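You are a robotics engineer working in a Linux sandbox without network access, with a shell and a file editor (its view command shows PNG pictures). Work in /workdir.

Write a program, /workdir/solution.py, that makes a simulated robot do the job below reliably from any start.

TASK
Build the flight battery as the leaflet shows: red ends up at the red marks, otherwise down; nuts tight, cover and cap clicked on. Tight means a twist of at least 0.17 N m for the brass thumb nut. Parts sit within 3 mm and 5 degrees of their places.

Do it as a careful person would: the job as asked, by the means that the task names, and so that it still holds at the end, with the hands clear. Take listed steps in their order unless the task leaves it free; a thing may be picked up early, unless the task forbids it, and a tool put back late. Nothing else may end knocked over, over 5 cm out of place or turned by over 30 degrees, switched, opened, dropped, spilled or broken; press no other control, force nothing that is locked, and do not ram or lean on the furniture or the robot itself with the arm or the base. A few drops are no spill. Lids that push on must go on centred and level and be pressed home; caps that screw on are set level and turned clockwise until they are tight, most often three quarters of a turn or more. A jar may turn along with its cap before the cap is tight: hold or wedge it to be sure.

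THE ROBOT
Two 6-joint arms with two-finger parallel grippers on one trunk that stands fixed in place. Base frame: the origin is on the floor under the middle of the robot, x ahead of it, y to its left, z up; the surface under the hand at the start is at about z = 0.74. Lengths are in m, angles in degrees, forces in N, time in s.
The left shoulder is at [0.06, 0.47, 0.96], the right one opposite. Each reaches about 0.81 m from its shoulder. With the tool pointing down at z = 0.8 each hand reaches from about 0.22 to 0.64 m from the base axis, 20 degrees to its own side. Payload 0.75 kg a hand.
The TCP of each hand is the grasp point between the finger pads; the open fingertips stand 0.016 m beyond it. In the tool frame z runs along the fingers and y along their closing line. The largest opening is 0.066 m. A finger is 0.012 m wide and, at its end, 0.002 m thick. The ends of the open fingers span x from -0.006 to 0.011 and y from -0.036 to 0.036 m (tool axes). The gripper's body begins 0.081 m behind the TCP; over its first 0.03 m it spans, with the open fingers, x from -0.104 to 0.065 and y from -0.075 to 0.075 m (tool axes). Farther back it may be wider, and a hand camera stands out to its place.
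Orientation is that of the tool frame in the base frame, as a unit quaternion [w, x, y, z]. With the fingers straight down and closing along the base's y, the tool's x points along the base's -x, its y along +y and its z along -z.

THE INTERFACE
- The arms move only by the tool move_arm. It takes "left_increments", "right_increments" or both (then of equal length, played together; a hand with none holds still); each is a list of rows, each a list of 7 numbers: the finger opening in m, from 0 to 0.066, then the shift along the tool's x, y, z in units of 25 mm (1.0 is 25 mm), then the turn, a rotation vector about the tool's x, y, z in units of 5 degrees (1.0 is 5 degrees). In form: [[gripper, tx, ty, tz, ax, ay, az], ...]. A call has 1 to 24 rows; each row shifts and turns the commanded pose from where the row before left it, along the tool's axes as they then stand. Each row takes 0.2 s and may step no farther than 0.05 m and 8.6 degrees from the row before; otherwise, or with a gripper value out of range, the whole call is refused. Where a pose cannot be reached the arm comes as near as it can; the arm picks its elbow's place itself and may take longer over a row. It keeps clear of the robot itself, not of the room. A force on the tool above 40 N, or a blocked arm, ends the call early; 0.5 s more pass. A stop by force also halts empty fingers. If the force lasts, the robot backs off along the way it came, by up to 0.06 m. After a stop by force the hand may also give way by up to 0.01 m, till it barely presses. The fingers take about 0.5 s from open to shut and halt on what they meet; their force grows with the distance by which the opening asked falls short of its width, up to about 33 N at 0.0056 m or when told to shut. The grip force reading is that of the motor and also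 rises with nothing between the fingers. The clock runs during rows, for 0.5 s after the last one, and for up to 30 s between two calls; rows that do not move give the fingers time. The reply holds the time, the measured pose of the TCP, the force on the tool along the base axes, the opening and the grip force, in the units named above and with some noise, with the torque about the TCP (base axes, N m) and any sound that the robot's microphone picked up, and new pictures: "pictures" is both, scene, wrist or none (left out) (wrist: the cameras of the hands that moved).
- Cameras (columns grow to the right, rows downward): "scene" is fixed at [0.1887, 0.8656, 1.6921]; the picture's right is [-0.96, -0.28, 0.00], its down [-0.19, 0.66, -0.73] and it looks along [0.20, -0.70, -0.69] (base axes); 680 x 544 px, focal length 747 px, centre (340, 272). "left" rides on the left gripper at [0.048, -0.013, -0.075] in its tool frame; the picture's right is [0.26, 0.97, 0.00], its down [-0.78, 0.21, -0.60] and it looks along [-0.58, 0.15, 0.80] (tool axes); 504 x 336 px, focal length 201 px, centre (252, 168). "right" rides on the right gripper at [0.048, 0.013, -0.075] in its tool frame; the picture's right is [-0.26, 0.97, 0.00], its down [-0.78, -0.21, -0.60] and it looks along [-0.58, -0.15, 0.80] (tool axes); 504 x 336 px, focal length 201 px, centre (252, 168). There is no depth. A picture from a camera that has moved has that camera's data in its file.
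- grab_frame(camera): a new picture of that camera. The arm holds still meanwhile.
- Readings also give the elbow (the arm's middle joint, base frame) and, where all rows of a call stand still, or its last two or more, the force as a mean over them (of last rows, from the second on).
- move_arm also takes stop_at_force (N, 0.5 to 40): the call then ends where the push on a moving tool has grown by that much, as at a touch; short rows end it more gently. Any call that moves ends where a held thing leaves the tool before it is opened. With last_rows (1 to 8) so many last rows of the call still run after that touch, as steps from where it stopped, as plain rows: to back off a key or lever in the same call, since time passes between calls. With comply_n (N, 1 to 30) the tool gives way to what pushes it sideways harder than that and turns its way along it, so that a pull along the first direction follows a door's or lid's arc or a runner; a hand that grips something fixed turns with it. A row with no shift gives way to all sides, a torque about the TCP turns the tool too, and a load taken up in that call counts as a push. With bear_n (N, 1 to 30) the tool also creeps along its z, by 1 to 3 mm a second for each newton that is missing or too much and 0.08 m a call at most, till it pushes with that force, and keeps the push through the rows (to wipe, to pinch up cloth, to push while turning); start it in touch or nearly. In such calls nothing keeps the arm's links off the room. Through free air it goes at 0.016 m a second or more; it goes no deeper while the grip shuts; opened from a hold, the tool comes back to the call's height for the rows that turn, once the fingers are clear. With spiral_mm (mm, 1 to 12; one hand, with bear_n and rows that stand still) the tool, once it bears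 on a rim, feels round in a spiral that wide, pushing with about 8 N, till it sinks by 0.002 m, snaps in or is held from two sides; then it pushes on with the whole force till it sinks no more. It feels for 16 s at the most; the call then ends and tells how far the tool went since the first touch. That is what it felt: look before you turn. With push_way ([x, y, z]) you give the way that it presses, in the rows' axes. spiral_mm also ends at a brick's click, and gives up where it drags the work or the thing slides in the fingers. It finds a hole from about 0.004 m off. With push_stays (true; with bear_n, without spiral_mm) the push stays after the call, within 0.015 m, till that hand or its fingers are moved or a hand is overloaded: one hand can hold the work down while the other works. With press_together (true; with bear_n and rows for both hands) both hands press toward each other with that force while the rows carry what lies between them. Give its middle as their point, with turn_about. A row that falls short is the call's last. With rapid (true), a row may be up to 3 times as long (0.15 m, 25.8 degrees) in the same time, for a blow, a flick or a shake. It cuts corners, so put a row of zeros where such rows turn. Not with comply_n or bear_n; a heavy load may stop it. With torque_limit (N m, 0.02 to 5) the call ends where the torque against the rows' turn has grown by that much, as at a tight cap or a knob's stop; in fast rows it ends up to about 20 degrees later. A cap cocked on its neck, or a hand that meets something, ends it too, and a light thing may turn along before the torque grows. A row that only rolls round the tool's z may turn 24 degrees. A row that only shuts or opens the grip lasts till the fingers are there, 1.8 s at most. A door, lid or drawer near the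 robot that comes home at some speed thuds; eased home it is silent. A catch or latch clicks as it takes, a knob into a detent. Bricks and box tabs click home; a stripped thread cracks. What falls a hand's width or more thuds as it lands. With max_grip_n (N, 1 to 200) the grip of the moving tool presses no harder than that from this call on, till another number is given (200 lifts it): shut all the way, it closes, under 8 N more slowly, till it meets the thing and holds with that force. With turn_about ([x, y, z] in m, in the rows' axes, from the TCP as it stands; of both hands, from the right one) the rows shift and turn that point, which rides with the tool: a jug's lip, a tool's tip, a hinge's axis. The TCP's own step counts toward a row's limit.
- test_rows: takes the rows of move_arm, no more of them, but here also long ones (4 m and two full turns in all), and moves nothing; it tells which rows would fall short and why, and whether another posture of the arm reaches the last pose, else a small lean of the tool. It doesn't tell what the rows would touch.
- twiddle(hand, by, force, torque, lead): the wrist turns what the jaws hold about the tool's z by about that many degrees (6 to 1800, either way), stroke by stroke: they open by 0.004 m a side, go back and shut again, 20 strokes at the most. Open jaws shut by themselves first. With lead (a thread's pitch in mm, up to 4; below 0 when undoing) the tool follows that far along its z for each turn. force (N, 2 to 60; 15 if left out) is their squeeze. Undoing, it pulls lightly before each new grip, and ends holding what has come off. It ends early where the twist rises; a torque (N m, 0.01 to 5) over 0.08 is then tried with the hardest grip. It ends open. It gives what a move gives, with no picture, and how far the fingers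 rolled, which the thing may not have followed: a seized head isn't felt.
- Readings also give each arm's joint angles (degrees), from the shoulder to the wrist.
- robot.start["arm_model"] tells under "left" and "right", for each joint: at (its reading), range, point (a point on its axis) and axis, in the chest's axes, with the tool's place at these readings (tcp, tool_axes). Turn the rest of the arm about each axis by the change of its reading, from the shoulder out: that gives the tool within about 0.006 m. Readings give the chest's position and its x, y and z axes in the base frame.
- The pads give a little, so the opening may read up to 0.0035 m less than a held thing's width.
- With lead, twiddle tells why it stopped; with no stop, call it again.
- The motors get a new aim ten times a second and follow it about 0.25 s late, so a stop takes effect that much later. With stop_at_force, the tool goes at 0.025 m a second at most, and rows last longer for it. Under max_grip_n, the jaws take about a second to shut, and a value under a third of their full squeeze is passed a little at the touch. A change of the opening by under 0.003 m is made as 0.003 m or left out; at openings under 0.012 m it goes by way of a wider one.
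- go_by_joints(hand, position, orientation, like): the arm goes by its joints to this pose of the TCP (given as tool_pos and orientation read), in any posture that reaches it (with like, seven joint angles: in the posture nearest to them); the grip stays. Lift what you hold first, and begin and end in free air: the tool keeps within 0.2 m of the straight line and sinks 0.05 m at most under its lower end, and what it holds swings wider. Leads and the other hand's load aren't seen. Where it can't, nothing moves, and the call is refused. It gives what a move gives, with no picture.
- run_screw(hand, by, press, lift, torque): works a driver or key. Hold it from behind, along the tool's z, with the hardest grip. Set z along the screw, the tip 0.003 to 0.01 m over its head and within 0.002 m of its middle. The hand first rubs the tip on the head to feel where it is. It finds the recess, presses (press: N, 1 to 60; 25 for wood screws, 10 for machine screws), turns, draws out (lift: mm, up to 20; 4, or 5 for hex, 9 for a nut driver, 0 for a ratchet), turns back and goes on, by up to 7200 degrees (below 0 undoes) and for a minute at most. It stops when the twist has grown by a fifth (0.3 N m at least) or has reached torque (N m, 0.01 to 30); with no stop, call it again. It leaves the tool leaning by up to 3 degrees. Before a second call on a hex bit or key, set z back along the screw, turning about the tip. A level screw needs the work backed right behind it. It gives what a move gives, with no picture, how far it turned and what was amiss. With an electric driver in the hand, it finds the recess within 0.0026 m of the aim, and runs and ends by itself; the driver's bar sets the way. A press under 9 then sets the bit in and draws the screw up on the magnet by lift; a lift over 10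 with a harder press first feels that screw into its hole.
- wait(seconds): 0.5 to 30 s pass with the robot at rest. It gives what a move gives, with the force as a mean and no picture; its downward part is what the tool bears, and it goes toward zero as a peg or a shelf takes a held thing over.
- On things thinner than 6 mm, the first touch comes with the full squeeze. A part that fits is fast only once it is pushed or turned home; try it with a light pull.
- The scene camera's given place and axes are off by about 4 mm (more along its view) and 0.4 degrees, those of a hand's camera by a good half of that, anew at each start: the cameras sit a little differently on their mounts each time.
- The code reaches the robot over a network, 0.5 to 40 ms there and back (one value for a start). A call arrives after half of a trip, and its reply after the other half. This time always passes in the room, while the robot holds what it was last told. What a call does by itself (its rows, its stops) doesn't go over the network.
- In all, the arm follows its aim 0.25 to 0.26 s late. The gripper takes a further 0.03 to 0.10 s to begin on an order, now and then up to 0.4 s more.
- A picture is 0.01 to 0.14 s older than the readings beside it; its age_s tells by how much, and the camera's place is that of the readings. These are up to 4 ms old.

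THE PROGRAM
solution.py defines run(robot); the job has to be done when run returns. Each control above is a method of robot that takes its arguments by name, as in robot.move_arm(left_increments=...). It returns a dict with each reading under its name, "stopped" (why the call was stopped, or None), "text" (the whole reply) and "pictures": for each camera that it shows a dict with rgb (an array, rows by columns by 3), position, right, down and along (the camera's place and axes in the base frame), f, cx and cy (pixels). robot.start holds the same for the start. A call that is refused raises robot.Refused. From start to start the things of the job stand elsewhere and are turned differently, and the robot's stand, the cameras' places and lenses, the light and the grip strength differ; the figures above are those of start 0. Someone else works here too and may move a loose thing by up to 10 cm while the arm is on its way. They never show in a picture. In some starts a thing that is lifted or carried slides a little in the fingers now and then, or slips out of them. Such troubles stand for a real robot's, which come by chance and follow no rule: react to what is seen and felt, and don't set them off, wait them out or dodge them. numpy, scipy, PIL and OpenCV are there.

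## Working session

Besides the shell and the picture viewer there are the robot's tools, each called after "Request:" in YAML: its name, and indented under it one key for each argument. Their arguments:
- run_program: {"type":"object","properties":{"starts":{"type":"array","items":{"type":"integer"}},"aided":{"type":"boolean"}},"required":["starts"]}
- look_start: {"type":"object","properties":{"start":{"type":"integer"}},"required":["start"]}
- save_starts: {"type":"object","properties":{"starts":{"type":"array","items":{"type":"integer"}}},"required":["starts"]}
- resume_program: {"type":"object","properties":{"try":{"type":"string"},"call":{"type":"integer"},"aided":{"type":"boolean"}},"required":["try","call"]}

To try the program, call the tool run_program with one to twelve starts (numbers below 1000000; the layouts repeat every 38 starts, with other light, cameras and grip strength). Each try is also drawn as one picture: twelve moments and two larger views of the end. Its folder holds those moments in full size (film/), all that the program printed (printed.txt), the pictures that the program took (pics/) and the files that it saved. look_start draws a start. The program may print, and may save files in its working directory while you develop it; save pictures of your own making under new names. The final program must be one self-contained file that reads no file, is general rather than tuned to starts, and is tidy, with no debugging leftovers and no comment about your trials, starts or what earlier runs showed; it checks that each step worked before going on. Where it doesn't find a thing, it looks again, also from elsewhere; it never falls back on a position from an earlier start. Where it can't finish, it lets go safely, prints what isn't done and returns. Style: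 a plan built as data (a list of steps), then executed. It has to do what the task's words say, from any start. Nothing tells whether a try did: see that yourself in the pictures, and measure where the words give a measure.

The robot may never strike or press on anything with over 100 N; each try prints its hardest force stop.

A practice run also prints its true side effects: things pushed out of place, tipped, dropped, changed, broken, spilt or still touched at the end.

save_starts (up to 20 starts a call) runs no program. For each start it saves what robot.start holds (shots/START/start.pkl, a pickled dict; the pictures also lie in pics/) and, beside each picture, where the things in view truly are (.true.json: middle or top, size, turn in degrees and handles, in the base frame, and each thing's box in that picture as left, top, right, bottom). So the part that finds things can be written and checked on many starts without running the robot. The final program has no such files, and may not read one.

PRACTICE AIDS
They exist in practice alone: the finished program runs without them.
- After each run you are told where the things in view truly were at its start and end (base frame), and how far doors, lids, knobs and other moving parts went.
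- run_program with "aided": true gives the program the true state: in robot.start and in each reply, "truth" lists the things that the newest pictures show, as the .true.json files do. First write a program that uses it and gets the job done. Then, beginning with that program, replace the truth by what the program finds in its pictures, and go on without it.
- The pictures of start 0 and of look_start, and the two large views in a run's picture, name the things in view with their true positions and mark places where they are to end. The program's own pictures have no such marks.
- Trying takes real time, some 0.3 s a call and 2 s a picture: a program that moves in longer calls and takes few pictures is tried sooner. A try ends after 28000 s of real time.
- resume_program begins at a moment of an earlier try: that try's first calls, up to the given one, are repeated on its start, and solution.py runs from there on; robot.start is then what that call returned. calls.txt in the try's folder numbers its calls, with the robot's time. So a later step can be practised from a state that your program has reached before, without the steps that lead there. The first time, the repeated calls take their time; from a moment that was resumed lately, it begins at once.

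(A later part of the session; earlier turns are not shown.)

```bash
cd /workdir && cat src/f_motion.py src/g_look.py
```

```text
# -------------------------------------------------------------------- motion

class Trouble(Exception):
    """A step did not go as planned."""


def line(arm, start, goal, pace):
    """Joint readings along a straight move of the tool, in steps of pace millimetres."""
    twist = twist_between(start, goal)
    count = int(max(norm(twist[:3]) / pace, deg(norm(twist[3:])) / min(pace, 6))) + 1
    return [arm.joints_for(nudged(start, twist * k / count)) for k in range(1, count + 1)]


def sweep(start, goal):
    """Joint readings along an even move of all joints."""
    count = int(max(np.abs(goal - start) / rad([2.5, 2.5, 3, 7, 6, 8]))) + 1
    return list(np.linspace(start, goal, count + 1)[1:])


def rows_between(arm, start, end):
    """Rows for move_arm that lead from one joint command to another, each within the limits of a row."""
    step = inverse(arm.chain(start)[0]) @ arm.chain(end)[0]
    shift, angle = step[:3, 3] / 25, deg(turn_of(step[:3, :3])) / 5
    if norm(shift) < 1.7 and norm(angle) < 1.6:
        return [np.r_[arm.asked / 1000, shift.round(9), angle.round(9)]]
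    return rows_between(arm, start, (start + end) / 2) + rows_between(arm, (start + end) / 2, end)


def ease(arm, T):
    """How comfortably an arm reaches a pose: 1 at ease, below 0 not at all."""
    q = arm.joints_for(T)
    return min(1.0, (arm.spare(q) - 2) / 13, (deg(q[2]) - 24) / 20, (deg(q[4]) - 12) / 15, (165 - abs(deg(q[3]))) / 50)


class Mover:
    """Moves the arms by the estimate of where they truly are."""

    def __init__(self, robot):
        self.robot = robot
        self.left, self.right = self.arms = [Arm(side, robot.start) for side in ("left", "right")]
        self.world = World(self.arms)

    def other(self, arm):
        return self.right if arm is self.left else self.left

    def call(self, control, **arguments):
        reply = getattr(self.robot, control)(**arguments)
        for arm in self.arms:
            before = arm.T
            arm.read(reply)
            twist = twist_between(before, arm.T)
            self.world.drift(arm, 0.5 + norm(twist[:3]) + 150 * norm(twist[3:]))
        self.note("HEARD", reply.get("heard"), reply["stopped"], only=reply.get("heard") or reply["stopped"])
        return reply

    def command(self, arm, aims, rest=1, **options):
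        """Plays joint commands as rows. Gives the last reply."""
        aims = [arm.aim] + aims + [([arm.aim] + aims)[-1]] * rest
        rows, arm.aim = [row for start, end in zip(aims, aims[1:]) for row in rows_between(arm, start, end)], aims[-1]
        for part in np.array_split(rows, (len(rows) + 23) // 24):
            reply = self.call("move_arm", **{arm.side + "_increments": part.tolist()}, **options)
            arm.stale += 1
            if "out of reach" in reply["text"]:
                reply["stopped"] = f"the {arm.side} hand falls short"
            if reply["stopped"]:
                arm.aim, arm.stale = arm.neutral(arm.q)[0], np.inf
                break
        if arm.held and arm.opening < 6:
            thing = arm.held
            self.world.forget(thing)
            raise Trouble(f"the {thing.kind} slipped out of the fingers")
        return reply

    def relax(self, arm):
        """Sets the command anew, to where the arm stands at rest; for free air only."""
        aim = arm.neutral(arm.q)[0]
        T = arm.chain(aim)[0]
        x, y, z, w = Rotation.from_matrix(T[:3, :3]).as_quat()
        like = np.insert(deg(arm.q) * np.array([-arm.sign, 1, 1, -arm.sign, 1, -arm.sign]), 2, 0)
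        with contextlib.suppress(self.robot.Refused):
            self.call("go_by_joints", hand=arm.side, position=(T[:3, 3] / 1000).tolist(), orientation=[w, x, y, z],
                      like=like.tolist())
            arm.aim, arm.stale = aim, 0

    def follow(self, arm, path, **options):
        """Takes the joints through these readings; each command leads its joint by that joint's friction."""
        aims, aim, anchor = [], arm.aim, arm.q
        for q in path:
            still, play = arm.neutral(q)
            moves = np.abs(q - anchor) > 0.12 * play
            aim = np.where(moves, still + np.sign(q - anchor) * play, aim)
            anchor = np.where(moves, q, anchor)
            aims.append(aim)
        return self.command(arm, aims, **options)

    def jog(self, arm, change):
        """Moves joints by small angles, taking up whatever play they have left in that direction."""
        still, play = arm.neutral(arm.q)
        way = np.sign(change)
        taken = np.clip(0.75 * play - way * (arm.aim - still), 0, 1.5 * play)
        return self.command(arm, [arm.aim + way * taken + change * share for share in (0.5, 1)])

    def glide(self, arm, goal, pace=8.0, **options):
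        reply = self.follow(arm, line(arm, arm.T, goal, pace), **options)
        if reply["stopped"] and not options:
            raise Trouble(reply["stopped"])
        return reply

    def settle(self, arm, goal, point, allowed, above=False, tries=4):
        """Trims the tool's pose with the lightest joints that will do. Tells whether it got there.

        The errors that are allowed are those at a point (tool axes). With above, the tool stays
        over the goal, such that a move of the shoulder alone will take it there.
        """
        for attempt in range(tries + 1):
            here = apply(arm.T, point)
            error = np.r_[apply(goal, point) - here, twist_between(arm.T, goal)[3:]]
            J = full = arm.jacobian(here)
            self.note("settle", attempt, error[2], end=" ")
            if above:
                error, J = error - J[:, 1] * error[2] / J[2, 1], J - np.outer(J[:, 1], J[2] / J[2, 1])
            self.note(np.r_[error[:3], deg(error[3:])])
            error, J = error / allowed, J / allowed[:, None]
            if np.abs(error).max() < 1 or attempt == tries or arm.strain > 20:
                return np.abs(error).max() < 1
            for joints in ([3, 4, 5], [2, 3, 4, 5], [0, 3, 4, 5], [0, 2, 3, 4, 5], [0, 1, 2, 3, 4, 5]):
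                change = np.zeros(6)
                change[joints] = np.linalg.lstsq(J[:, joints], error, rcond=1e-6)[0]
                if np.abs(error - J @ change).max() < 0.7:
                    break
            if above:
                change[1] = -(full[2] @ change) / full[2, 1] * (abs(full[2] @ change) > 4)
            self.jog(arm, change * min(0.85, rad(6) / np.abs(change).max()))

    def dip(self, arm, drop, pace=3.0, **options):
        """Lowers (or raises) the tool by the shoulder alone, which leaves the other joints as they are trimmed."""
        angle = -drop / arm.jacobian(arm.T[:3, 3])[2, 1]
        steps = np.linspace(0, angle, int(abs(drop) / pace) + 2)[1:]
        return self.follow(arm, [arm.q + np.eye(6)[1] * step for step in steps], **options)

    def press(self, arm, newtons):
        """Pushes straight down with the fingertips, harder and harder till it clicks. Tells whether it did."""
        rest, clicked = arm.aim, False
        give = -arm.jacobian(apply(arm.T, PAD))[2] / 1000 / STIFFNESS
        for force in np.linspace(0, newtons, 6)[1:]:
            reply = self.command(arm, list(np.linspace(arm.aim, rest + force * give, 4)[1:]))
            self.note("press", force, arm.T[:3, 3], arm.force, deg(arm.q - rest), {k: v for k, v in reply.items() if not k.startswith(('left', 'right', 'chest', 'time', 'text', 'pic', 'truth'))}, [x for x in reply['text'].split('\n') if not x.startswith(('left', 'right', 'chest', 'time'))])
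            clicked = any(sound in reply.get("heard", "") for sound in ("snap", "click"))
            if clicked or reply["stopped"]:
                break
        self.command(arm, list(np.linspace(arm.aim, arm.neutral(arm.q)[0], 5)[1:]))
        return clicked

    def set_grip(self, arm, opening, **options):
        arm.asked = float(np.clip(opening, 0, 66))
        return self.command(arm, [], rest=2, **options)

    def room(self, arm, T, opening=None, without=(), enough=15.0):
        """Room around the hand, and what it holds, if the tool stood at T."""
        shape = arm.shape if opening is None else hand_shape(round(opening))
        bodies = [Body("hand", shape, T)] + [Body(t.kind, t.shape, T @ t.rest) for t in [arm.held] if t]
        others = self.world.bodies(arm, arm.held, *without)
        return min(min(clearance(b, others, enough), self.world.headroom(b)) for b in bodies)

    def raised(self, arm, T, height):
        """T, swung up about the shoulder till the hand and its load are over this height."""
        low = min([lowest(Body("hand", arm.shape, T))] + [lowest(Body(t.kind, t.shape, T @ t.rest)) for t in [arm.held] if t])
        out = apply(T, (0, 0, -HAND)) - arm.shoulder
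        up = out[2] + max(height - low, 0)
        reach = min(norm(out[:2]), np.sqrt(max(max(norm(out), 585) ** 2 - up ** 2, 1e4)))
        return shifted(T, np.r_[unit(out[:2]) * reach, up] - out)

    def route(self, arm, goal):
        """Joint readings that lead up, over the things in the way and down to a pose; None if there are none."""
        def free(path, start, need):
            halves = [(a + b) / 2 for a, b in zip([start] + path, path)]
            return all(self.room(arm, arm.tool_at(q), enough=20) >= need for q in path[::-1] + halves)

        def within(path):
            return list(np.clip(path, LOWEST + rad(1.5), HIGHEST - rad(1.5)))

        if arm.spare(arm.joints_for(goal)) < -2:
            return None
        rooms, routes = [self.room(arm, T, enough=22) - 1.5 for T in (arm.T, goal)], []
        for height, tuck in itertools.product((0, 785, 815, 845, 880, 915, 960), (0, 1)):
            ends = [self.raised(arm, T, height) for T in (arm.T, goal)]
            first, last = within([arm.joints_for(T) for T in ends])
            middle = (first + last) / 2 + tuck * rad([0, -16, 26, 0, -8, 0])
            legs = line(arm, arm.T, ends[0], 22), sweep(first, middle) + sweep(middle, last), line(arm, ends[1], goal, 18)
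            routes.append((sum(map(len, legs)) + 6 * tuck, first, last, [within(leg) for leg in legs]))
        for margin in (18, 11):
            for _, first, last, (up, over, down) in sorted(routes, key=lambda route: route[0]):
                if (free([first] + over, first, margin) and free(up, arm.q, min(rooms[0], 11))
                        and free(down, last, min(rooms[1], 11))):
                    return up + over + down
        return None

    def travel(self, arm, goal, aside=True):
        """Goes to a pose through free air. With aside, the other hand is sent off if it is in the way."""
        if arm.stale > 20 and self.room(arm, arm.T) > 8:
            self.relax(arm)
        path = None if self.crowded(arm, [goal]) else self.route(arm, goal)
        if path is None and aside:
            self.park(self.other(arm))
            path = self.route(arm, goal)
        if path is None:
            raise Trouble(f"no free way for the {arm.side} hand")
        reply = self.follow(arm, path)
        if reply["stopped"]:
            raise Trouble(reply["stopped"])

    def crowded(self, arm, poses):
        """Whether the other hand is too near at any of these poses."""
        return any(clearance(Body("hand", arm.shape, T), [self.other(arm)], 20) < 20 for T in poses)

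    def park(self, arm):
        home = pose((330, 330 * arm.sign, 980), leaning(-27 * arm.sign, 5))
        if norm(twist_between(arm.T, home)[:3]) > 40:
            self.travel(arm, home, aside=False)


# ------------------------------------------------------------------- looking

NEEDED = {"base": 1, "rack": 1, "cell": 8, "cover": 1, "board": 1, "frame": 1, "link": 4, "nut": 2, "cap": 1}
LOOSE = ("cover", "board", "frame", "link", "nut", "cap")
TALL = ("base", "rack", "cell", "cover", "leaflet")


def bearing(arm, point):
    return deg(np.arctan2(point[1] - arm.shoulder[1], point[0] - arm.shoulder[0]))


def aimed(arm, point, distance, axes, ahead=20.0):
    """Tool pose with these axes whose camera has the point at this distance, clear of the fingers."""
    eye = arm.lens[:3, 3]
    return pose(point - axes @ (eye + unit(np.array([ahead, 0, 30]) - eye) * distance), axes)


class Watcher(Mover):
    """Takes pictures and finds the parts."""

    def picture(self, arm):
        shot = self.robot.grab_frame(camera=arm.side)["pictures"][arm.side]
        arm.view = self.world.view(arm, shot)
        return arm.view

    def behold(self, arm, point, distance, roll=0.0, floor=0.0):
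        """Brings a hand's camera to where it looks down on a point, and takes a picture."""
        self.open(arm)
        options = []
        for lean, swing, more in itertools.product((0, 10, 20, 30, 40), (0, -20, 20), (0, 40, 80)):
            T = aimed(arm, point, distance + more, leaning(bearing(arm, point) + swing, lean, roll))
            if ease(arm, T) > 0.2 and T[2, 3] > floor:
                options.append((lean / 10 + abs(swing) / 15 + more / 25 - 2 * ease(arm, T), T))
        for _, T in sorted(options, key=lambda option: option[0]):
            if self.room(arm, T, without=[self.other(arm)], enough=25) >= 25:
                self.travel(arm, T)
                return self.picture(arm)
        raise Trouble("no place to look from")

    def scan(self, view):
        """Learns from the known things in a picture and adds the missing ones that it shows."""
        world = self.world
        for thing in list(world.things):
            others = world.bodies(thing)
            bare = view.bare(thing, others) if norm(thing.T[:3, 3] - view.eye) < 430 else 0
            if bare > 0.5 and world.sight(view, thing, 0.7) is False:
                if bare > 0.85 and thing.kind in LOOSE and not thing.placed and view.likeness(thing, others) < 0.4:
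                    self.note("forget", thing.kind, thing.T[:3, 3])
                    world.forget(thing)
        world.mind_cover(view)
        for kind in self.missing():
            bounds = (270, 800), (world.middle - TABLE_SIDE - 10, world.middle + TABLE_SIDE + 10)
            if kind == "base" or world.of("cell" if kind == "cell" else "base"):
                shape = rack_shape(SLOTS) if kind == "rack" else SHAPES[kind]
                for probe, stance in world.spot(view, kind, bounds, shape):
                    if kind in self.missing() and norm(probe.T[:3, 3] - view.eye) < 430:
                        world.adopt(view, probe, stance)
        self.name_cells(view)
        if world.things:
            world.find_leaflet(view)

    def missing(self):
        return [kind for kind, count in NEEDED.items() if len(self.world.of(kind)) < count]

    def begin(self):
        """Finds the fingers in each hand's picture, and the base with each hand."""
        for arm in self.arms:
            arm.view = self.world.view(arm, self.robot.start["pictures"][arm.side])
            self.world.sight(arm.view, arm)
            arm.blind = cv2.dilate(arm.view.silhouette([arm]), np.ones((31, 31), np.uint8))
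        for arm in self.arms[::-1]:
            self.park(self.other(arm))
            for x, y in ((570, -20), (520, 50), (600, -90)):
                self.scan(self.behold(arm, np.array([x, y, TABLE]), 250, 0, 895))
                if self.world.things:
                    break
        if not self.world.things:
            raise Trouble("the base is not found")

    def read_marks(self):
        """Finds the holes of the base that have a red mark."""
        world, base, red = self.world, self.world.base, {}
        for distance, roll in ((190, 0), (210, 30), (210, -30), (240, 60), (240, -60)):
            view = self.behold(self.right, apply(base.T, BLOCK_TOP * Z), distance, roll, 870)
            for x, y in HOLES if world.sight(view, base, 0.5) else ():
                points = apply(base.T, [(np.sign(x) * 26.5, y + along, BLOCK_TOP + 0.3) for along in range(-5, 6)])
                way, pixels = points - view.eye, view.project(points)
                shown = view.inside(pixels) & (cast(world.bodies(), view.eye, unit(way))[0] > norm(way, axis=1) - 2)
                shown[shown] = self.right.blind[tuple(pixels[shown].astype(int).T[::-1])] == 0
                if shown.sum() > 4:
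                    colour = np.median(view.sample(pixels[shown]), axis=0)
                    red[x, y] = colour[0] > 1.4 * colour[1]
                    self.note("mark", x, y, colour)
            if len(red) == len(HOLES) and sum(red.values()) == len(HOLES) / 2:
                self.marked = [hole for hole in HOLES if red[hole]]
                base.shape = base_shape(self.marked)
                return
        raise Trouble("the red marks cannot be made out")

    def stands(self, arm):
        """Poses from which a hand can look the table over."""
        places = itertools.product(range(300, 760, 45), range(-480, 481, 60), (860, 900))
        poses = [pose(p, leaning(bearing(arm, p), lean, roll)) for p in places
                 for lean, roll in itertools.product((0, 18, 36), (-60, -30, 0, 30, 60)) if arm.sign * p[1] > -70]
        return [T for T in poses if ease(arm, T) > 0.3]

    def shown(self, arm, T, points, screens=()):
        """Which points a hand at T has in its picture, near enough to make a small part out."""
        view = copy.copy(arm.view)
        view.T = T @ arm.lens
        way, pixels = points - view.eye, view.project(points)
        shown = view.inside(pixels, 25) & (-way[:, 2] > 0.0026 * (way ** 2).sum(1))
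        shown[shown] = arm.blind[tuple(pixels[shown].astype(int).T[::-1])] == 0
        shown[shown] = cast(screens, view.eye, unit(way[shown]))[0] > norm(way[shown], axis=1)
        return shown

    def search(self, kinds, near=None):
        """Looks, the most promising view first, till these kinds of parts are found. Tells whether they are."""
        across = self.world.middle + np.arange(-TABLE_SIDE, TABLE_SIDE, 18)
        points = np.array(list(itertools.product(range(320, 770, 18), across, [TABLE + 6])))
        chance = np.ones(len(points)) if near is None else 0.02 + np.exp(-0.5 * (norm(points - near, axis=1) / 70) ** 2)
        stands = [(arm, T, self.shown(arm, T, points)) for arm in self.arms for T in self.stands(arm)]
        for _ in range(26):
            if not set(kinds) & set(self.missing()):
                return True
            screens = [b for b in self.world.bodies() if b.kind.startswith(TALL)]
            for body in screens:
                chance[np.min([s.distance(apply(inverse(body.T), points)) for s in body.shape.solids], axis=0) < 15] = 0
            stands.sort(key=lambda stand: -chance @ stand[2])
            stands[:150] = [(arm, T, self.shown(arm, T, points, screens)) for arm, T, _ in stands[:150]]
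            for arm, T, shown in sorted(stands[:150], key=lambda stand: -chance @ stand[2]):
                floor = 850 if {"rack", "cover"}.isdisjoint(self.missing()) else 890
                if T[2, 3] > floor and self.room(arm, T, without=[self.other(arm)], enough=25) >= 25:
                    break
            chance[shown] *= 0.2
            with contextlib.suppress(Trouble):
                self.open(arm)
                self.make_way(arm)
                self.travel(arm, T)
                self.scan(self.picture(arm))
                self.note("look", arm.side, T[:3, 3], shown.sum(), self.missing())
        return not set(kinds) & set(self.missing())

    def open(self, arm):
        if arm.asked < 66 and not arm.held:
            self.set_grip(arm, 66)

    def make_way(self, arm):
        if self.other(arm).sign * self.other(arm).T[1, 3] < 150:
            self.park(self.other(arm))

    def end_up(self, view, cell):
        """The kind of a standing cell by the colour of its upper end, or None if the picture leaves that open."""
        seen, _, points = view.surface(cell, self.world.bodies(cell))
        band = seen[(points[:, 2] > 60) & (norm(points[:, :2], axis=1) > 6)]
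        red, teal = np.sum(band[:, 0] > 1.5 * band[:, 1]), np.sum(band[:, 1] > 1.2 * band[:, 0])
        self.note("ends", len(band), red, teal)
        if len(band) > 15 and red > 0.45 * len(band):
            return "cell, red up"
        return "cell, red down" if len(band) > 15 and red < 0.12 * len(band) and teal > 0.25 * len(band) else None

    def name_cells(self, view):
        """Tells new cells apart by their upper ends. One that lies flat counts as of the kind that is short."""
        world = self.world
        for cell in [t for t in world.things if t.kind == "cell"]:
            kind = self.end_up(view, cell)
            if kind and tilt_of(cell.T) > 45 and len(world.of(kind)) >= len(HOLES) / 2:
                kind = "cell, red down" if kind == "cell, red up" else "cell, red up"
                world.put(cell, cell.T @ pose(70 * Z, about(0, np.pi)), spread((2, 2, 0.2), (0.1, 0.1, 3)))
            cell.become(kind or "cell")
            if not (kind and world.sight(view, cell, 0.5)):
                world.things.remove(cell)
            self.note(cell.kind, view.share)

    def find_cells(self):
        """Looks for the missing cells in the slots of the rack."""
        world, rack = self.world, self.world.of("rack")[0]
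        for attempt, roll in enumerate((0, 30, -30, 60, -60)):
            view = self.behold(self.left, rack.T[:3, 3] + 40 * Z, 190 + 10 * attempt, roll, 860)
            if world.sight(view, rack):
                rack.shape = SHAPES["rack"]
                for T in (rack.T @ flat(x, y, 6) for x, y in SLOTS):
                    if all(norm((cell.T - T)[:2, 3]) > 15 for cell in world.of("cell")):
                        world.add("cell", T, spread((1.5, 1.5, 0.5), (0.5, 0.5, 1)))
                self.name_cells(view)
            if "cell" not in self.missing():
                return

    def find(self, kind):
        """Looks for the parts of a kind that are missing, first where one was last seen."""
        if kind == "cell" and kind in self.missing():
            self.find_cells()
        if kind in self.missing():
            self.search([kind], self.world.last_seen.get(kind))
        if not self.world.of(kind):
            raise Trouble(f"no {kind} is found")

    def post(self, observer, body, support, hands):
        """Puts the idle hand's camera where it sees a body over its support, out of the working hand's way.

        The first of the hands is the working one as it holds that body; the others are further poses of it.
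        """
        self.open(observer)
        worker = self.other(observer)
        point = apply(body.T, body.shape.middle * (1, 1, 0))
        others = self.world.bodies(*self.arms, worker.held)
        across = unit(point - apply(hands[0].T, worker.lens[:3, 3]))
        stands = [(-ahead / 100, aimed(observer, point, distance, leaning(bearing(observer, point) + swing, lean), ahead))
                  for swing, lean, ahead, distance in itertools.product(
                      range(-60, 61, 20), range(15, 66, 10), (27, -15, -45), (160, 190, 220, 260, 310))]
        options = []
        for cost, T in stands + [(-1.5, observer.T)]:
            ray = point - apply(T, observer.lens[:3, 3])
            if ease(observer, T) > 0.25 and -0.78 < unit(ray)[2] < -0.2:
                options.append((cost + norm(ray) / 60 + 3 * (unit(ray) @ across) ** 2 - ease(observer, T), T))
        view = copy.copy(observer.view)
        for least, (_, T) in itertools.product((0.6, 0.3), sorted(options, key=lambda option: option[0])):
            hand = Body("hand", observer.shape, T)
            view.T = T @ observer.lens
            if (lowest(hand) > TABLE + 35 and clearance(hand, hands + others, 22) >= 22
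                    and view.bare(body, others + [hand, hands[0]]) > least and view.bare(support, [hand, hands[0], body]) > least - 0.15):
                self.note("post", T[:3, 3], view.eye, view.bare(body, others + [hand, hands[0]]), view.bare(support, [hand, hands[0], body]))
                with contextlib.suppress(Trouble):
                    return None if T is observer.T else self.travel(observer, T, aside=False)
        self.park(observer)
```

```bash
cd /workdir && cat src/h_hand.py
```

```text
# ------------------------------------------------------ taking and placing

# Where a part is gripped: the places along its length (best first), the height of the fingertips, its width there,
# the opening on the way in, and the bearings that the tool may have in the part's axes.
Grip = collections.namedtuple("Grip", "places tip width opening bearings")
ANY = range(-180, 180, 12)
GRIPS = {
    "cell": Grip([0], 55, 21, 36, ANY),
    "frame": Grip([63], 6, 16, 30, ANY),
    "link": Grip([0], 6, 11.8, 27, (0, 180)),
    "board": Grip([0], 13.5, 18, 32, ANY),
    "nut": Grip([0], 5, 25, 40, ANY),
    "cover": Grip([-20, -30, -45, -60], 58, 58, 66, (90,)),
    "cap": Grip([0], 4, 24.5, 40, ANY),
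}
FAIR, RETREAT = 0.06, 32.0
ROUND = ("cell", "nut", "cap")
LEANS = (*range(10, 51, 5), 53, 55, 57, 59)


def holding(y, tip, azimuth, lean, skew=0.0, short=0.0):
    """Pose of the tool in the axes of a part, with the fingertips at this place and height, or short of it."""
    R = leaning(azimuth, lean) @ about(0, rad(skew))
    pads = np.array([0, y, tip + 6 * np.sin(rad(lean)) + 4 * np.cos(rad(lean))]) - short * about(2, rad(azimuth)) @ X
    return pose(pads - R @ PAD, R)


class Handler(Watcher):
    """Takes parts up and brings them over their places."""

    def merit(self, arm, T, opening, rise, *ignored):
        """How good a pose of the tool is for gripping or letting go: below 0 it will not do."""
        comfort = min(ease(arm, T), ease(arm, shifted(T, rise * Z)))
        if comfort < 0:
            return comfort - 1
        room = self.room(arm, T, opening, (*ignored, self.other(arm)), 6.0)
        return min(comfort, (room - 0.5) / 5) + 0.2 * comfort - 0.1 * abs(arm.joints_for(T)[3])

    def plan(self, arm, thing, start, target, rise):
        """The merit of the grip that suits both ends best, the tool in the part's axes, and the part at its target."""
        grip, options = GRIPS[family(thing.kind)], []
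        bare, hand = [Body(thing.kind, thing.shape, np.eye(4))], hand_shape(grip.opening)
        for y, lean in itertools.product(grip.places, LEANS):
            holds = [holding(y, grip.tip, azimuth, lean) for azimuth in grip.bearings]
            puts = [self.merit(arm, target @ G, grip.width + 7, rise, thing) for G in holds]
            if max(puts) < 0:
                continue
            takes = [self.merit(arm, start @ G, grip.opening, 35, thing) for G in holds]
            k = np.argmax(takes if family(thing.kind) in ROUND else np.minimum(takes, puts))
            j = np.argmax(puts) if family(thing.kind) in ROUND else k
            if clearance(Body("hand", hand, holds[k]), bare) > 1:
                merit, cost = min(takes[k], puts[j]), lean / 100 + abs(y - grip.places[0]) / 35
                options.append((merit + 0.3 * (takes[k] + puts[j]) - cost + 9 * (merit > FAIR), merit,
                                holds[k], target @ holds[j] @ inverse(holds[k])))
        return max(options, key=lambda option: option[0], default=(0, -1, None, None))[1:]

    def confirm(self, arm, thing):
        """Makes sure by a new picture that a part still lies where it was seen."""
        view = self.picture(arm)
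        for size in (2, 6, 0):
            if self.world.sight(view, thing, 0.55) is not False:
                break
            self.world.loosen(thing, spread((size, size, size / 3), (0.05, 0.05, size)))
        else:
            self.note("gone", thing.kind, arm.view.share, arm.view.surprise)
            self.world.forget(thing)
            raise Trouble(f"the {thing.kind} is not where it was")
        if family(thing.kind) == "cell" and self.end_up(view, thing) not in (thing.kind, None):
            thing.become(self.end_up(view, thing))
            raise Trouble("the cell stands the other way up")
        self.world.mind_cover(view)
        if "cover" in self.missing():
            raise Trouble("the cover is not where it was")

    def straddle(self, arm, thing, hold):
        """Lowers the open fingers round a part where the pictures show it."""
        def goal(rise):
            return shifted(thing.T @ hold, rise * Z)

        top = apply(thing.T, thing.shape.points)[:, 2].max() - lowest(Body("hand", arm.shape, goal(0))) + 2
        if self.crowded(arm, [goal(0), goal(top + 30)]):
            self.park(self.other(arm))
        self.travel(arm, goal(top + 20))
        self.world.loosen(thing, spread((2, 2, 0.1), (0.05, 0.05, 3)))
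        self.confirm(arm, thing)
        self.note("seen", arm.view.share, thing.T[:3, 3])
        for _ in range(3):
            self.glide(arm, goal(top + 6))
            self.confirm(arm, thing)
            self.settle(arm, goal(top - 4), PAD, spread((1.4, 1.4, 1), 3), above=True)
            self.dip(arm, (arm.T - goal(max(top - 9, 1)))[2, 3])
            self.note("dipped", (arm.T - goal(top))[:3, 3])
            if (arm.T - goal(max(top - 4, 4)))[2, 3] < 0:
                self.glide(arm, goal(0), 4)
                self.settle(arm, goal(0), PAD, spread((1.4, 1.4, 2), 3))
                if (arm.T - goal(0))[2, 3] < 4:
                    return
        self.glide(arm, goal(top + 20))
        raise Trouble(f"the fingers do not get round the {thing.kind}")

    def take(self, arm, thing, hold, lift=25.0):
        """Grips a part and lifts it."""
        grip = GRIPS[family(thing.kind)]
        self.set_grip(arm, grip.opening)
        self.straddle(arm, thing, hold)
        self.world.sight(self.picture(arm), thing)
        self.note("at grip", arm.view.share, twist_between(thing.T @ hold, arm.T))
        self.set_grip(arm, 0)
        self.note("shut", arm.opening, twist_between(thing.T @ hold, arm.T))
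        if not -4.5 < arm.opening - grip.width < 3:
            self.set_grip(arm, grip.opening)
            self.glide(arm, shifted(arm.T, 30 * Z), 6)
            self.world.forget(thing)
            raise Trouble(f"the fingers missed the {thing.kind}")
        self.attach(arm, thing, apply(hold, PAD))
        self.glide(arm, shifted(arm.T, lift * Z), 6)

    def attach(self, arm, thing, spot):
        """The shut fingers centre a spot of a part between them, and square the part up."""
        T = inverse(arm.T) @ thing.T
        point = apply(T, spot)
        if GRIPS[family(thing.kind)].bearings is ANY:
            twist = np.cross(T[:3, 2], unit(T[:3, 2] * (1, 0, 1)))
        else:
            face = max(T[:3, :2].T, key=lambda axis: abs(axis[1]))
            twist = np.cross(face, Y) * np.sign(face[1])
        T = pose(point * (1, 0, 1), turn(twist)) @ pose(-point) @ T
        self.world.put(thing, T, spread((0.8, 0.5, 0.8), 1.5 + deg(np.abs(twist)) / 2), arm, point)
        arm.held, thing.taken = thing, T

    def watch(self, arm, marks, slide=0.0):
        """Finds the held part, which may have slid in the fingers, and the things that it is to fit."""
        world, thing = self.world, arm.held
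        views = [self.picture(eye) for eye in (arm, self.other(arm))]
        for view, mark in itertools.product(views, marks):
            world.sight(view, mark)
            self.note("watch", view.arm.side, mark.kind, view.share, end="; ")
        for size in (slide, 2.5, 5):
            world.loosen(thing, spread((0.3 + size, 0.3, 0.3 + size), (0.6, 0.6 + 2 * size, 0.6)), PAD)
            before = thing.rest
            seen = [world.sight(view, thing, 0.55) for view in views]
            self.note(thing.kind, size, seen, *[v.share for v in views], twist_between(before, thing.rest)[:3], deg(twist_between(before, thing.rest)[3:]))
            if any(seen):
                return
        raise Trouble(f"the {thing.kind} is not seen in the hand")

    def hover(self, arm, entry, point, marks, allowed):
        """Lines the held part up just over the pose at which it enters its place, entry(). Tells whether it got there."""
        thing = arm.held

        def goal():
            T = entry() @ inverse(thing.rest)
            if deg(norm(twist_between(thing.taken, thing.rest)[3:])) > (20 if ease(arm, T) > 0.05 else 5):
                raise Trouble(f"the {thing.kind} has turned in the fingers")
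            return T

        self.watch(arm, marks, 1.0)
        height = (apply(thing.T, point) - apply(entry(), point))[2]
        if height > 14 or deg(norm(twist_between(arm.T, goal())[3:])) > 6:
            self.follow(arm, [arm.over(shifted(goal(), (h - 11) * Z), 11) for h in np.linspace(max(height, 11), 11, 4)[1:]])
            self.watch(arm, marks)
        self.settle(arm, goal(), apply(thing.rest, point), allowed, above=True)
        return (arm.T - goal())[2, 3] < 20

    def stir(self, arm, point, middle, radius, swing=0.0):
        """Takes a point of the tool round a level spiral with the wrist joints alone, and then to its middle.

        Meanwhile the tool swings to and fro about the upright by up to swing degrees.
        """
        here = apply(arm.T, point)
        J = arm.jacobian(here)[[0, 1, 5], 3:]
        angles = np.linspace(0, 4 * np.pi, 15)[1:]
        size = radius * np.minimum(1, 0.3 + angles / angles[-1])
        path = np.c_[size * np.cos(angles), size * np.sin(angles), rad(swing) * np.sin(angles / 2)]
        changes = np.linalg.solve(J, (np.vstack([path, 0 * Z]) + (middle - here) * (1, 1, 0)).T).T
        return self.command(arm, [arm.aim + np.r_[0, 0, 0, change] for change in changes])

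    def feel(self, arm, entry, point, depth, swing=0.0):
        """Lowers the held part lightly, and stirs it till its point has sunk that deep.

        Gives the number of tries that this took, or 0 if it has not sunk.
        """
        thing = arm.held

        def height():
            return (apply(thing.T, point) - apply(entry(), point))[2]

        self.dip(arm, height() + depth + 2.5)
        for tries, radius in enumerate((1.5, 2.5, 3.5, 0), 1):
            self.note("feel", apply(inverse(entry()) @ thing.T, point) - point, deg(twist_between(entry(), thing.T)[3:]))
            if height() < -depth:
                return tries
            if radius:
                self.stir(arm, apply(thing.rest, point), apply(entry(), point), radius / (1 + swing), swing * radius)
        return 0

    def insert(self, arm, entry, release, fit, marks):
        """Gets the held part into its place and down to release(); where it sticks, it is lifted and lined up anew."""
        thing, lead = arm.held, fit.points[0]

        def off():
            return apply(thing.T, fit.points) - apply(entry(), fit.points)

        for _ in range(8):
            if not self.hover(arm, entry, lead, marks, fit.allowed):
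                for rise in (off()[0, 2] + 6, 24):
                    self.glide(arm, shifted(entry() @ inverse(thing.rest), fit.aside + rise * Z), 4)
                continue
            tries = 1
            for stage in fit.stages:
                tries = tries and tries * self.feel(arm, entry, lead, *stage)
            if tries > 1 or tries and len(fit.points) > 1:
                self.watch(arm, marks, 1.0)
            self.note("depths", tries, off().ravel())
            if not (tries and off()[:, 2].max() < min(0.5 * off()[0, 2], -0.5) and norm(off()[:, :2], axis=1).max() < 5):
                self.dip(arm, off()[0, 2] - 12)
            elif self.lower(arm, release()) < 3.2:
                return
            else:
                self.glide(arm, shifted(arm.T, (12 - off()[0, 2]) * Z), 4)
        raise Trouble(f"the {thing.kind} does not go into its place")

    def lower(self, arm, target):
        """Takes the held part down to a pose in short steps, as far as it goes freely. Gives the height that is left."""
        thing, stirred = arm.held, False
        goal = target @ inverse(thing.rest)
        for _ in range(16):
            left = (arm.T - goal)[2, 3]
            if left < 1.2:
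                break
            self.glide(arm, shifted(goal, max(left - 8, -1) * Z), 3)
            self.note("lower", apply(inverse(target), arm.held.T[:3, 3]), deg(twist_between(target, arm.held.T)[3:]))
            if left - (arm.T - goal)[2, 3] < 1:
                if stirred or (arm.T - goal)[2, 3] < 3:
                    break
                stirred = self.stir(arm, thing.rest[:3, 3], target[:3, 3], 2.0, 1.0)
        return (arm.T - goal)[2, 3]

    def let_go(self, arm, T, doubt):
        """Opens the fingers, and draws them up and away from the part, which is then taken to lie at T."""
        thing, arm.held = arm.held, None
        grip = GRIPS[family(thing.kind)]
        self.set_grip(arm, grip.width + 9)
        self.world.put(thing, T, doubt)
        self.glide(arm, shifted(arm.T, RETREAT * Z), 6)

    def free_spots(self, arm, thing, hold):
        """Poses on the table, the nearest first, at which a hand can leave a part well clear of the others."""
        others, yaw = self.world.bodies(thing, *self.arms), yaw_of(thing.T)
        turns = range(-180, 180, 30) if family(thing.kind) in ROUND else (0, -15, 15, -35, 35)
        for x, y in sorted(itertools.product(range(370, 620, 30), range(-360, 331, 30)), key=lambda p: norm(p - thing.T[:2, 3])):
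            for T in (flat(x, y, TABLE, yaw + more) for more in turns):
                if (ease(arm, T @ hold) > 0.4 and clearance(Body(thing.kind, thing.shape, T), others, 30) >= 30
                        and self.merit(arm, T @ hold, GRIPS[family(thing.kind)].opening, 35, thing) > 0.4):
                    yield T
                    if family(thing.kind) in ROUND:
                        break

    def set_down(self, arm, spot, height=20.0):
        """Leaves the held part on the table."""
        self.travel(arm, shifted(spot, height * Z) @ inverse(arm.held.rest))
        self.lower(arm, spot)
        self.let_go(arm, spot, spread((4, 4, 0.2), (0.1, 0.1, 6)))

    def unload(self, arm):
        """Leaves the held part anywhere on the table: as it sits in the fingers now, or else as it was taken."""
        thing = arm.held
        self.glide(arm, self.raised(arm, arm.T, 880), stop_at_force=35)
        for rest in (thing.rest, thing.taken):
            thing.rest = rest
            for spot in itertools.islice(self.free_spots(arm, thing, inverse(rest)), 4):
                with contextlib.suppress(Trouble):
                    self.set_down(arm, spot)
                if not arm.held:
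                    return
        raise Trouble(f"there is no place to leave the {thing.kind}")

    def any_grip(self, thing, *ignored):
        """The merit, the hand and the hold of the best grip that either hand has on a part where it lies."""
        grip = GRIPS[family(thing.kind)]
        skews, shorts = range(-15, 16, 3) if thing.kind == "cover" else [0], (0, 4) if thing.kind in ("nut", "cap") else [0]
        options = []
        for arm, azimuth, lean, skew, short in itertools.product(self.arms, grip.bearings, LEANS, skews, shorts):
            hold = holding(grip.places[-1], grip.tip, azimuth, lean, skew, short)
            merit = self.merit(arm, thing.T @ hold, grip.opening, 35, thing, *ignored)
            options.append((merit, arm, hold, (abs(skew) + short) / 10 + lean / 100))
        return max(options, key=lambda option: min(option[0], 0.5) - option[3] + 9 * (option[0] > 0.2))[:3]

    def shift(self, thing, suits):
        """Moves a part to the nearest free spot on the table that suits."""
        merit, arm, hold = self.any_grip(thing)
        self.note("fetch", thing.kind, arm.side, merit)
        spot = next(filter(suits, itertools.islice(self.free_spots(arm, thing, hold), 120)), None)
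        if spot is None or merit < FAIR:
            raise Trouble(f"no grip suits the {thing.kind}")
        self.note("to", spot[:3, 3], yaw_of(spot))
        self.take(arm, thing, hold, 8)
        self.watch(arm, [], 1.0)
        self.set_down(arm, spot, 8)

    def uncover(self, thing):
        """Moves aside the loose part that keeps the hands from this one."""
        loose = [t for t in self.world.things if t.kind in LOOSE and not t.placed and t is not thing]
        for other in sorted(loose, key=lambda t: clearance(t, [thing], 200))[:3]:
            merit, _, hold = self.any_grip(thing, other)
            if merit > FAIR and self.any_grip(other)[0] > FAIR:
                hands = [Body("hand", hand_shape(66), shifted(thing.T @ hold, z * Z)) for z in (0, 50)]
                return self.shift(other, lambda spot: clearance(Body(other.kind, other.shape, spot), hands, 25) >= 25)
```

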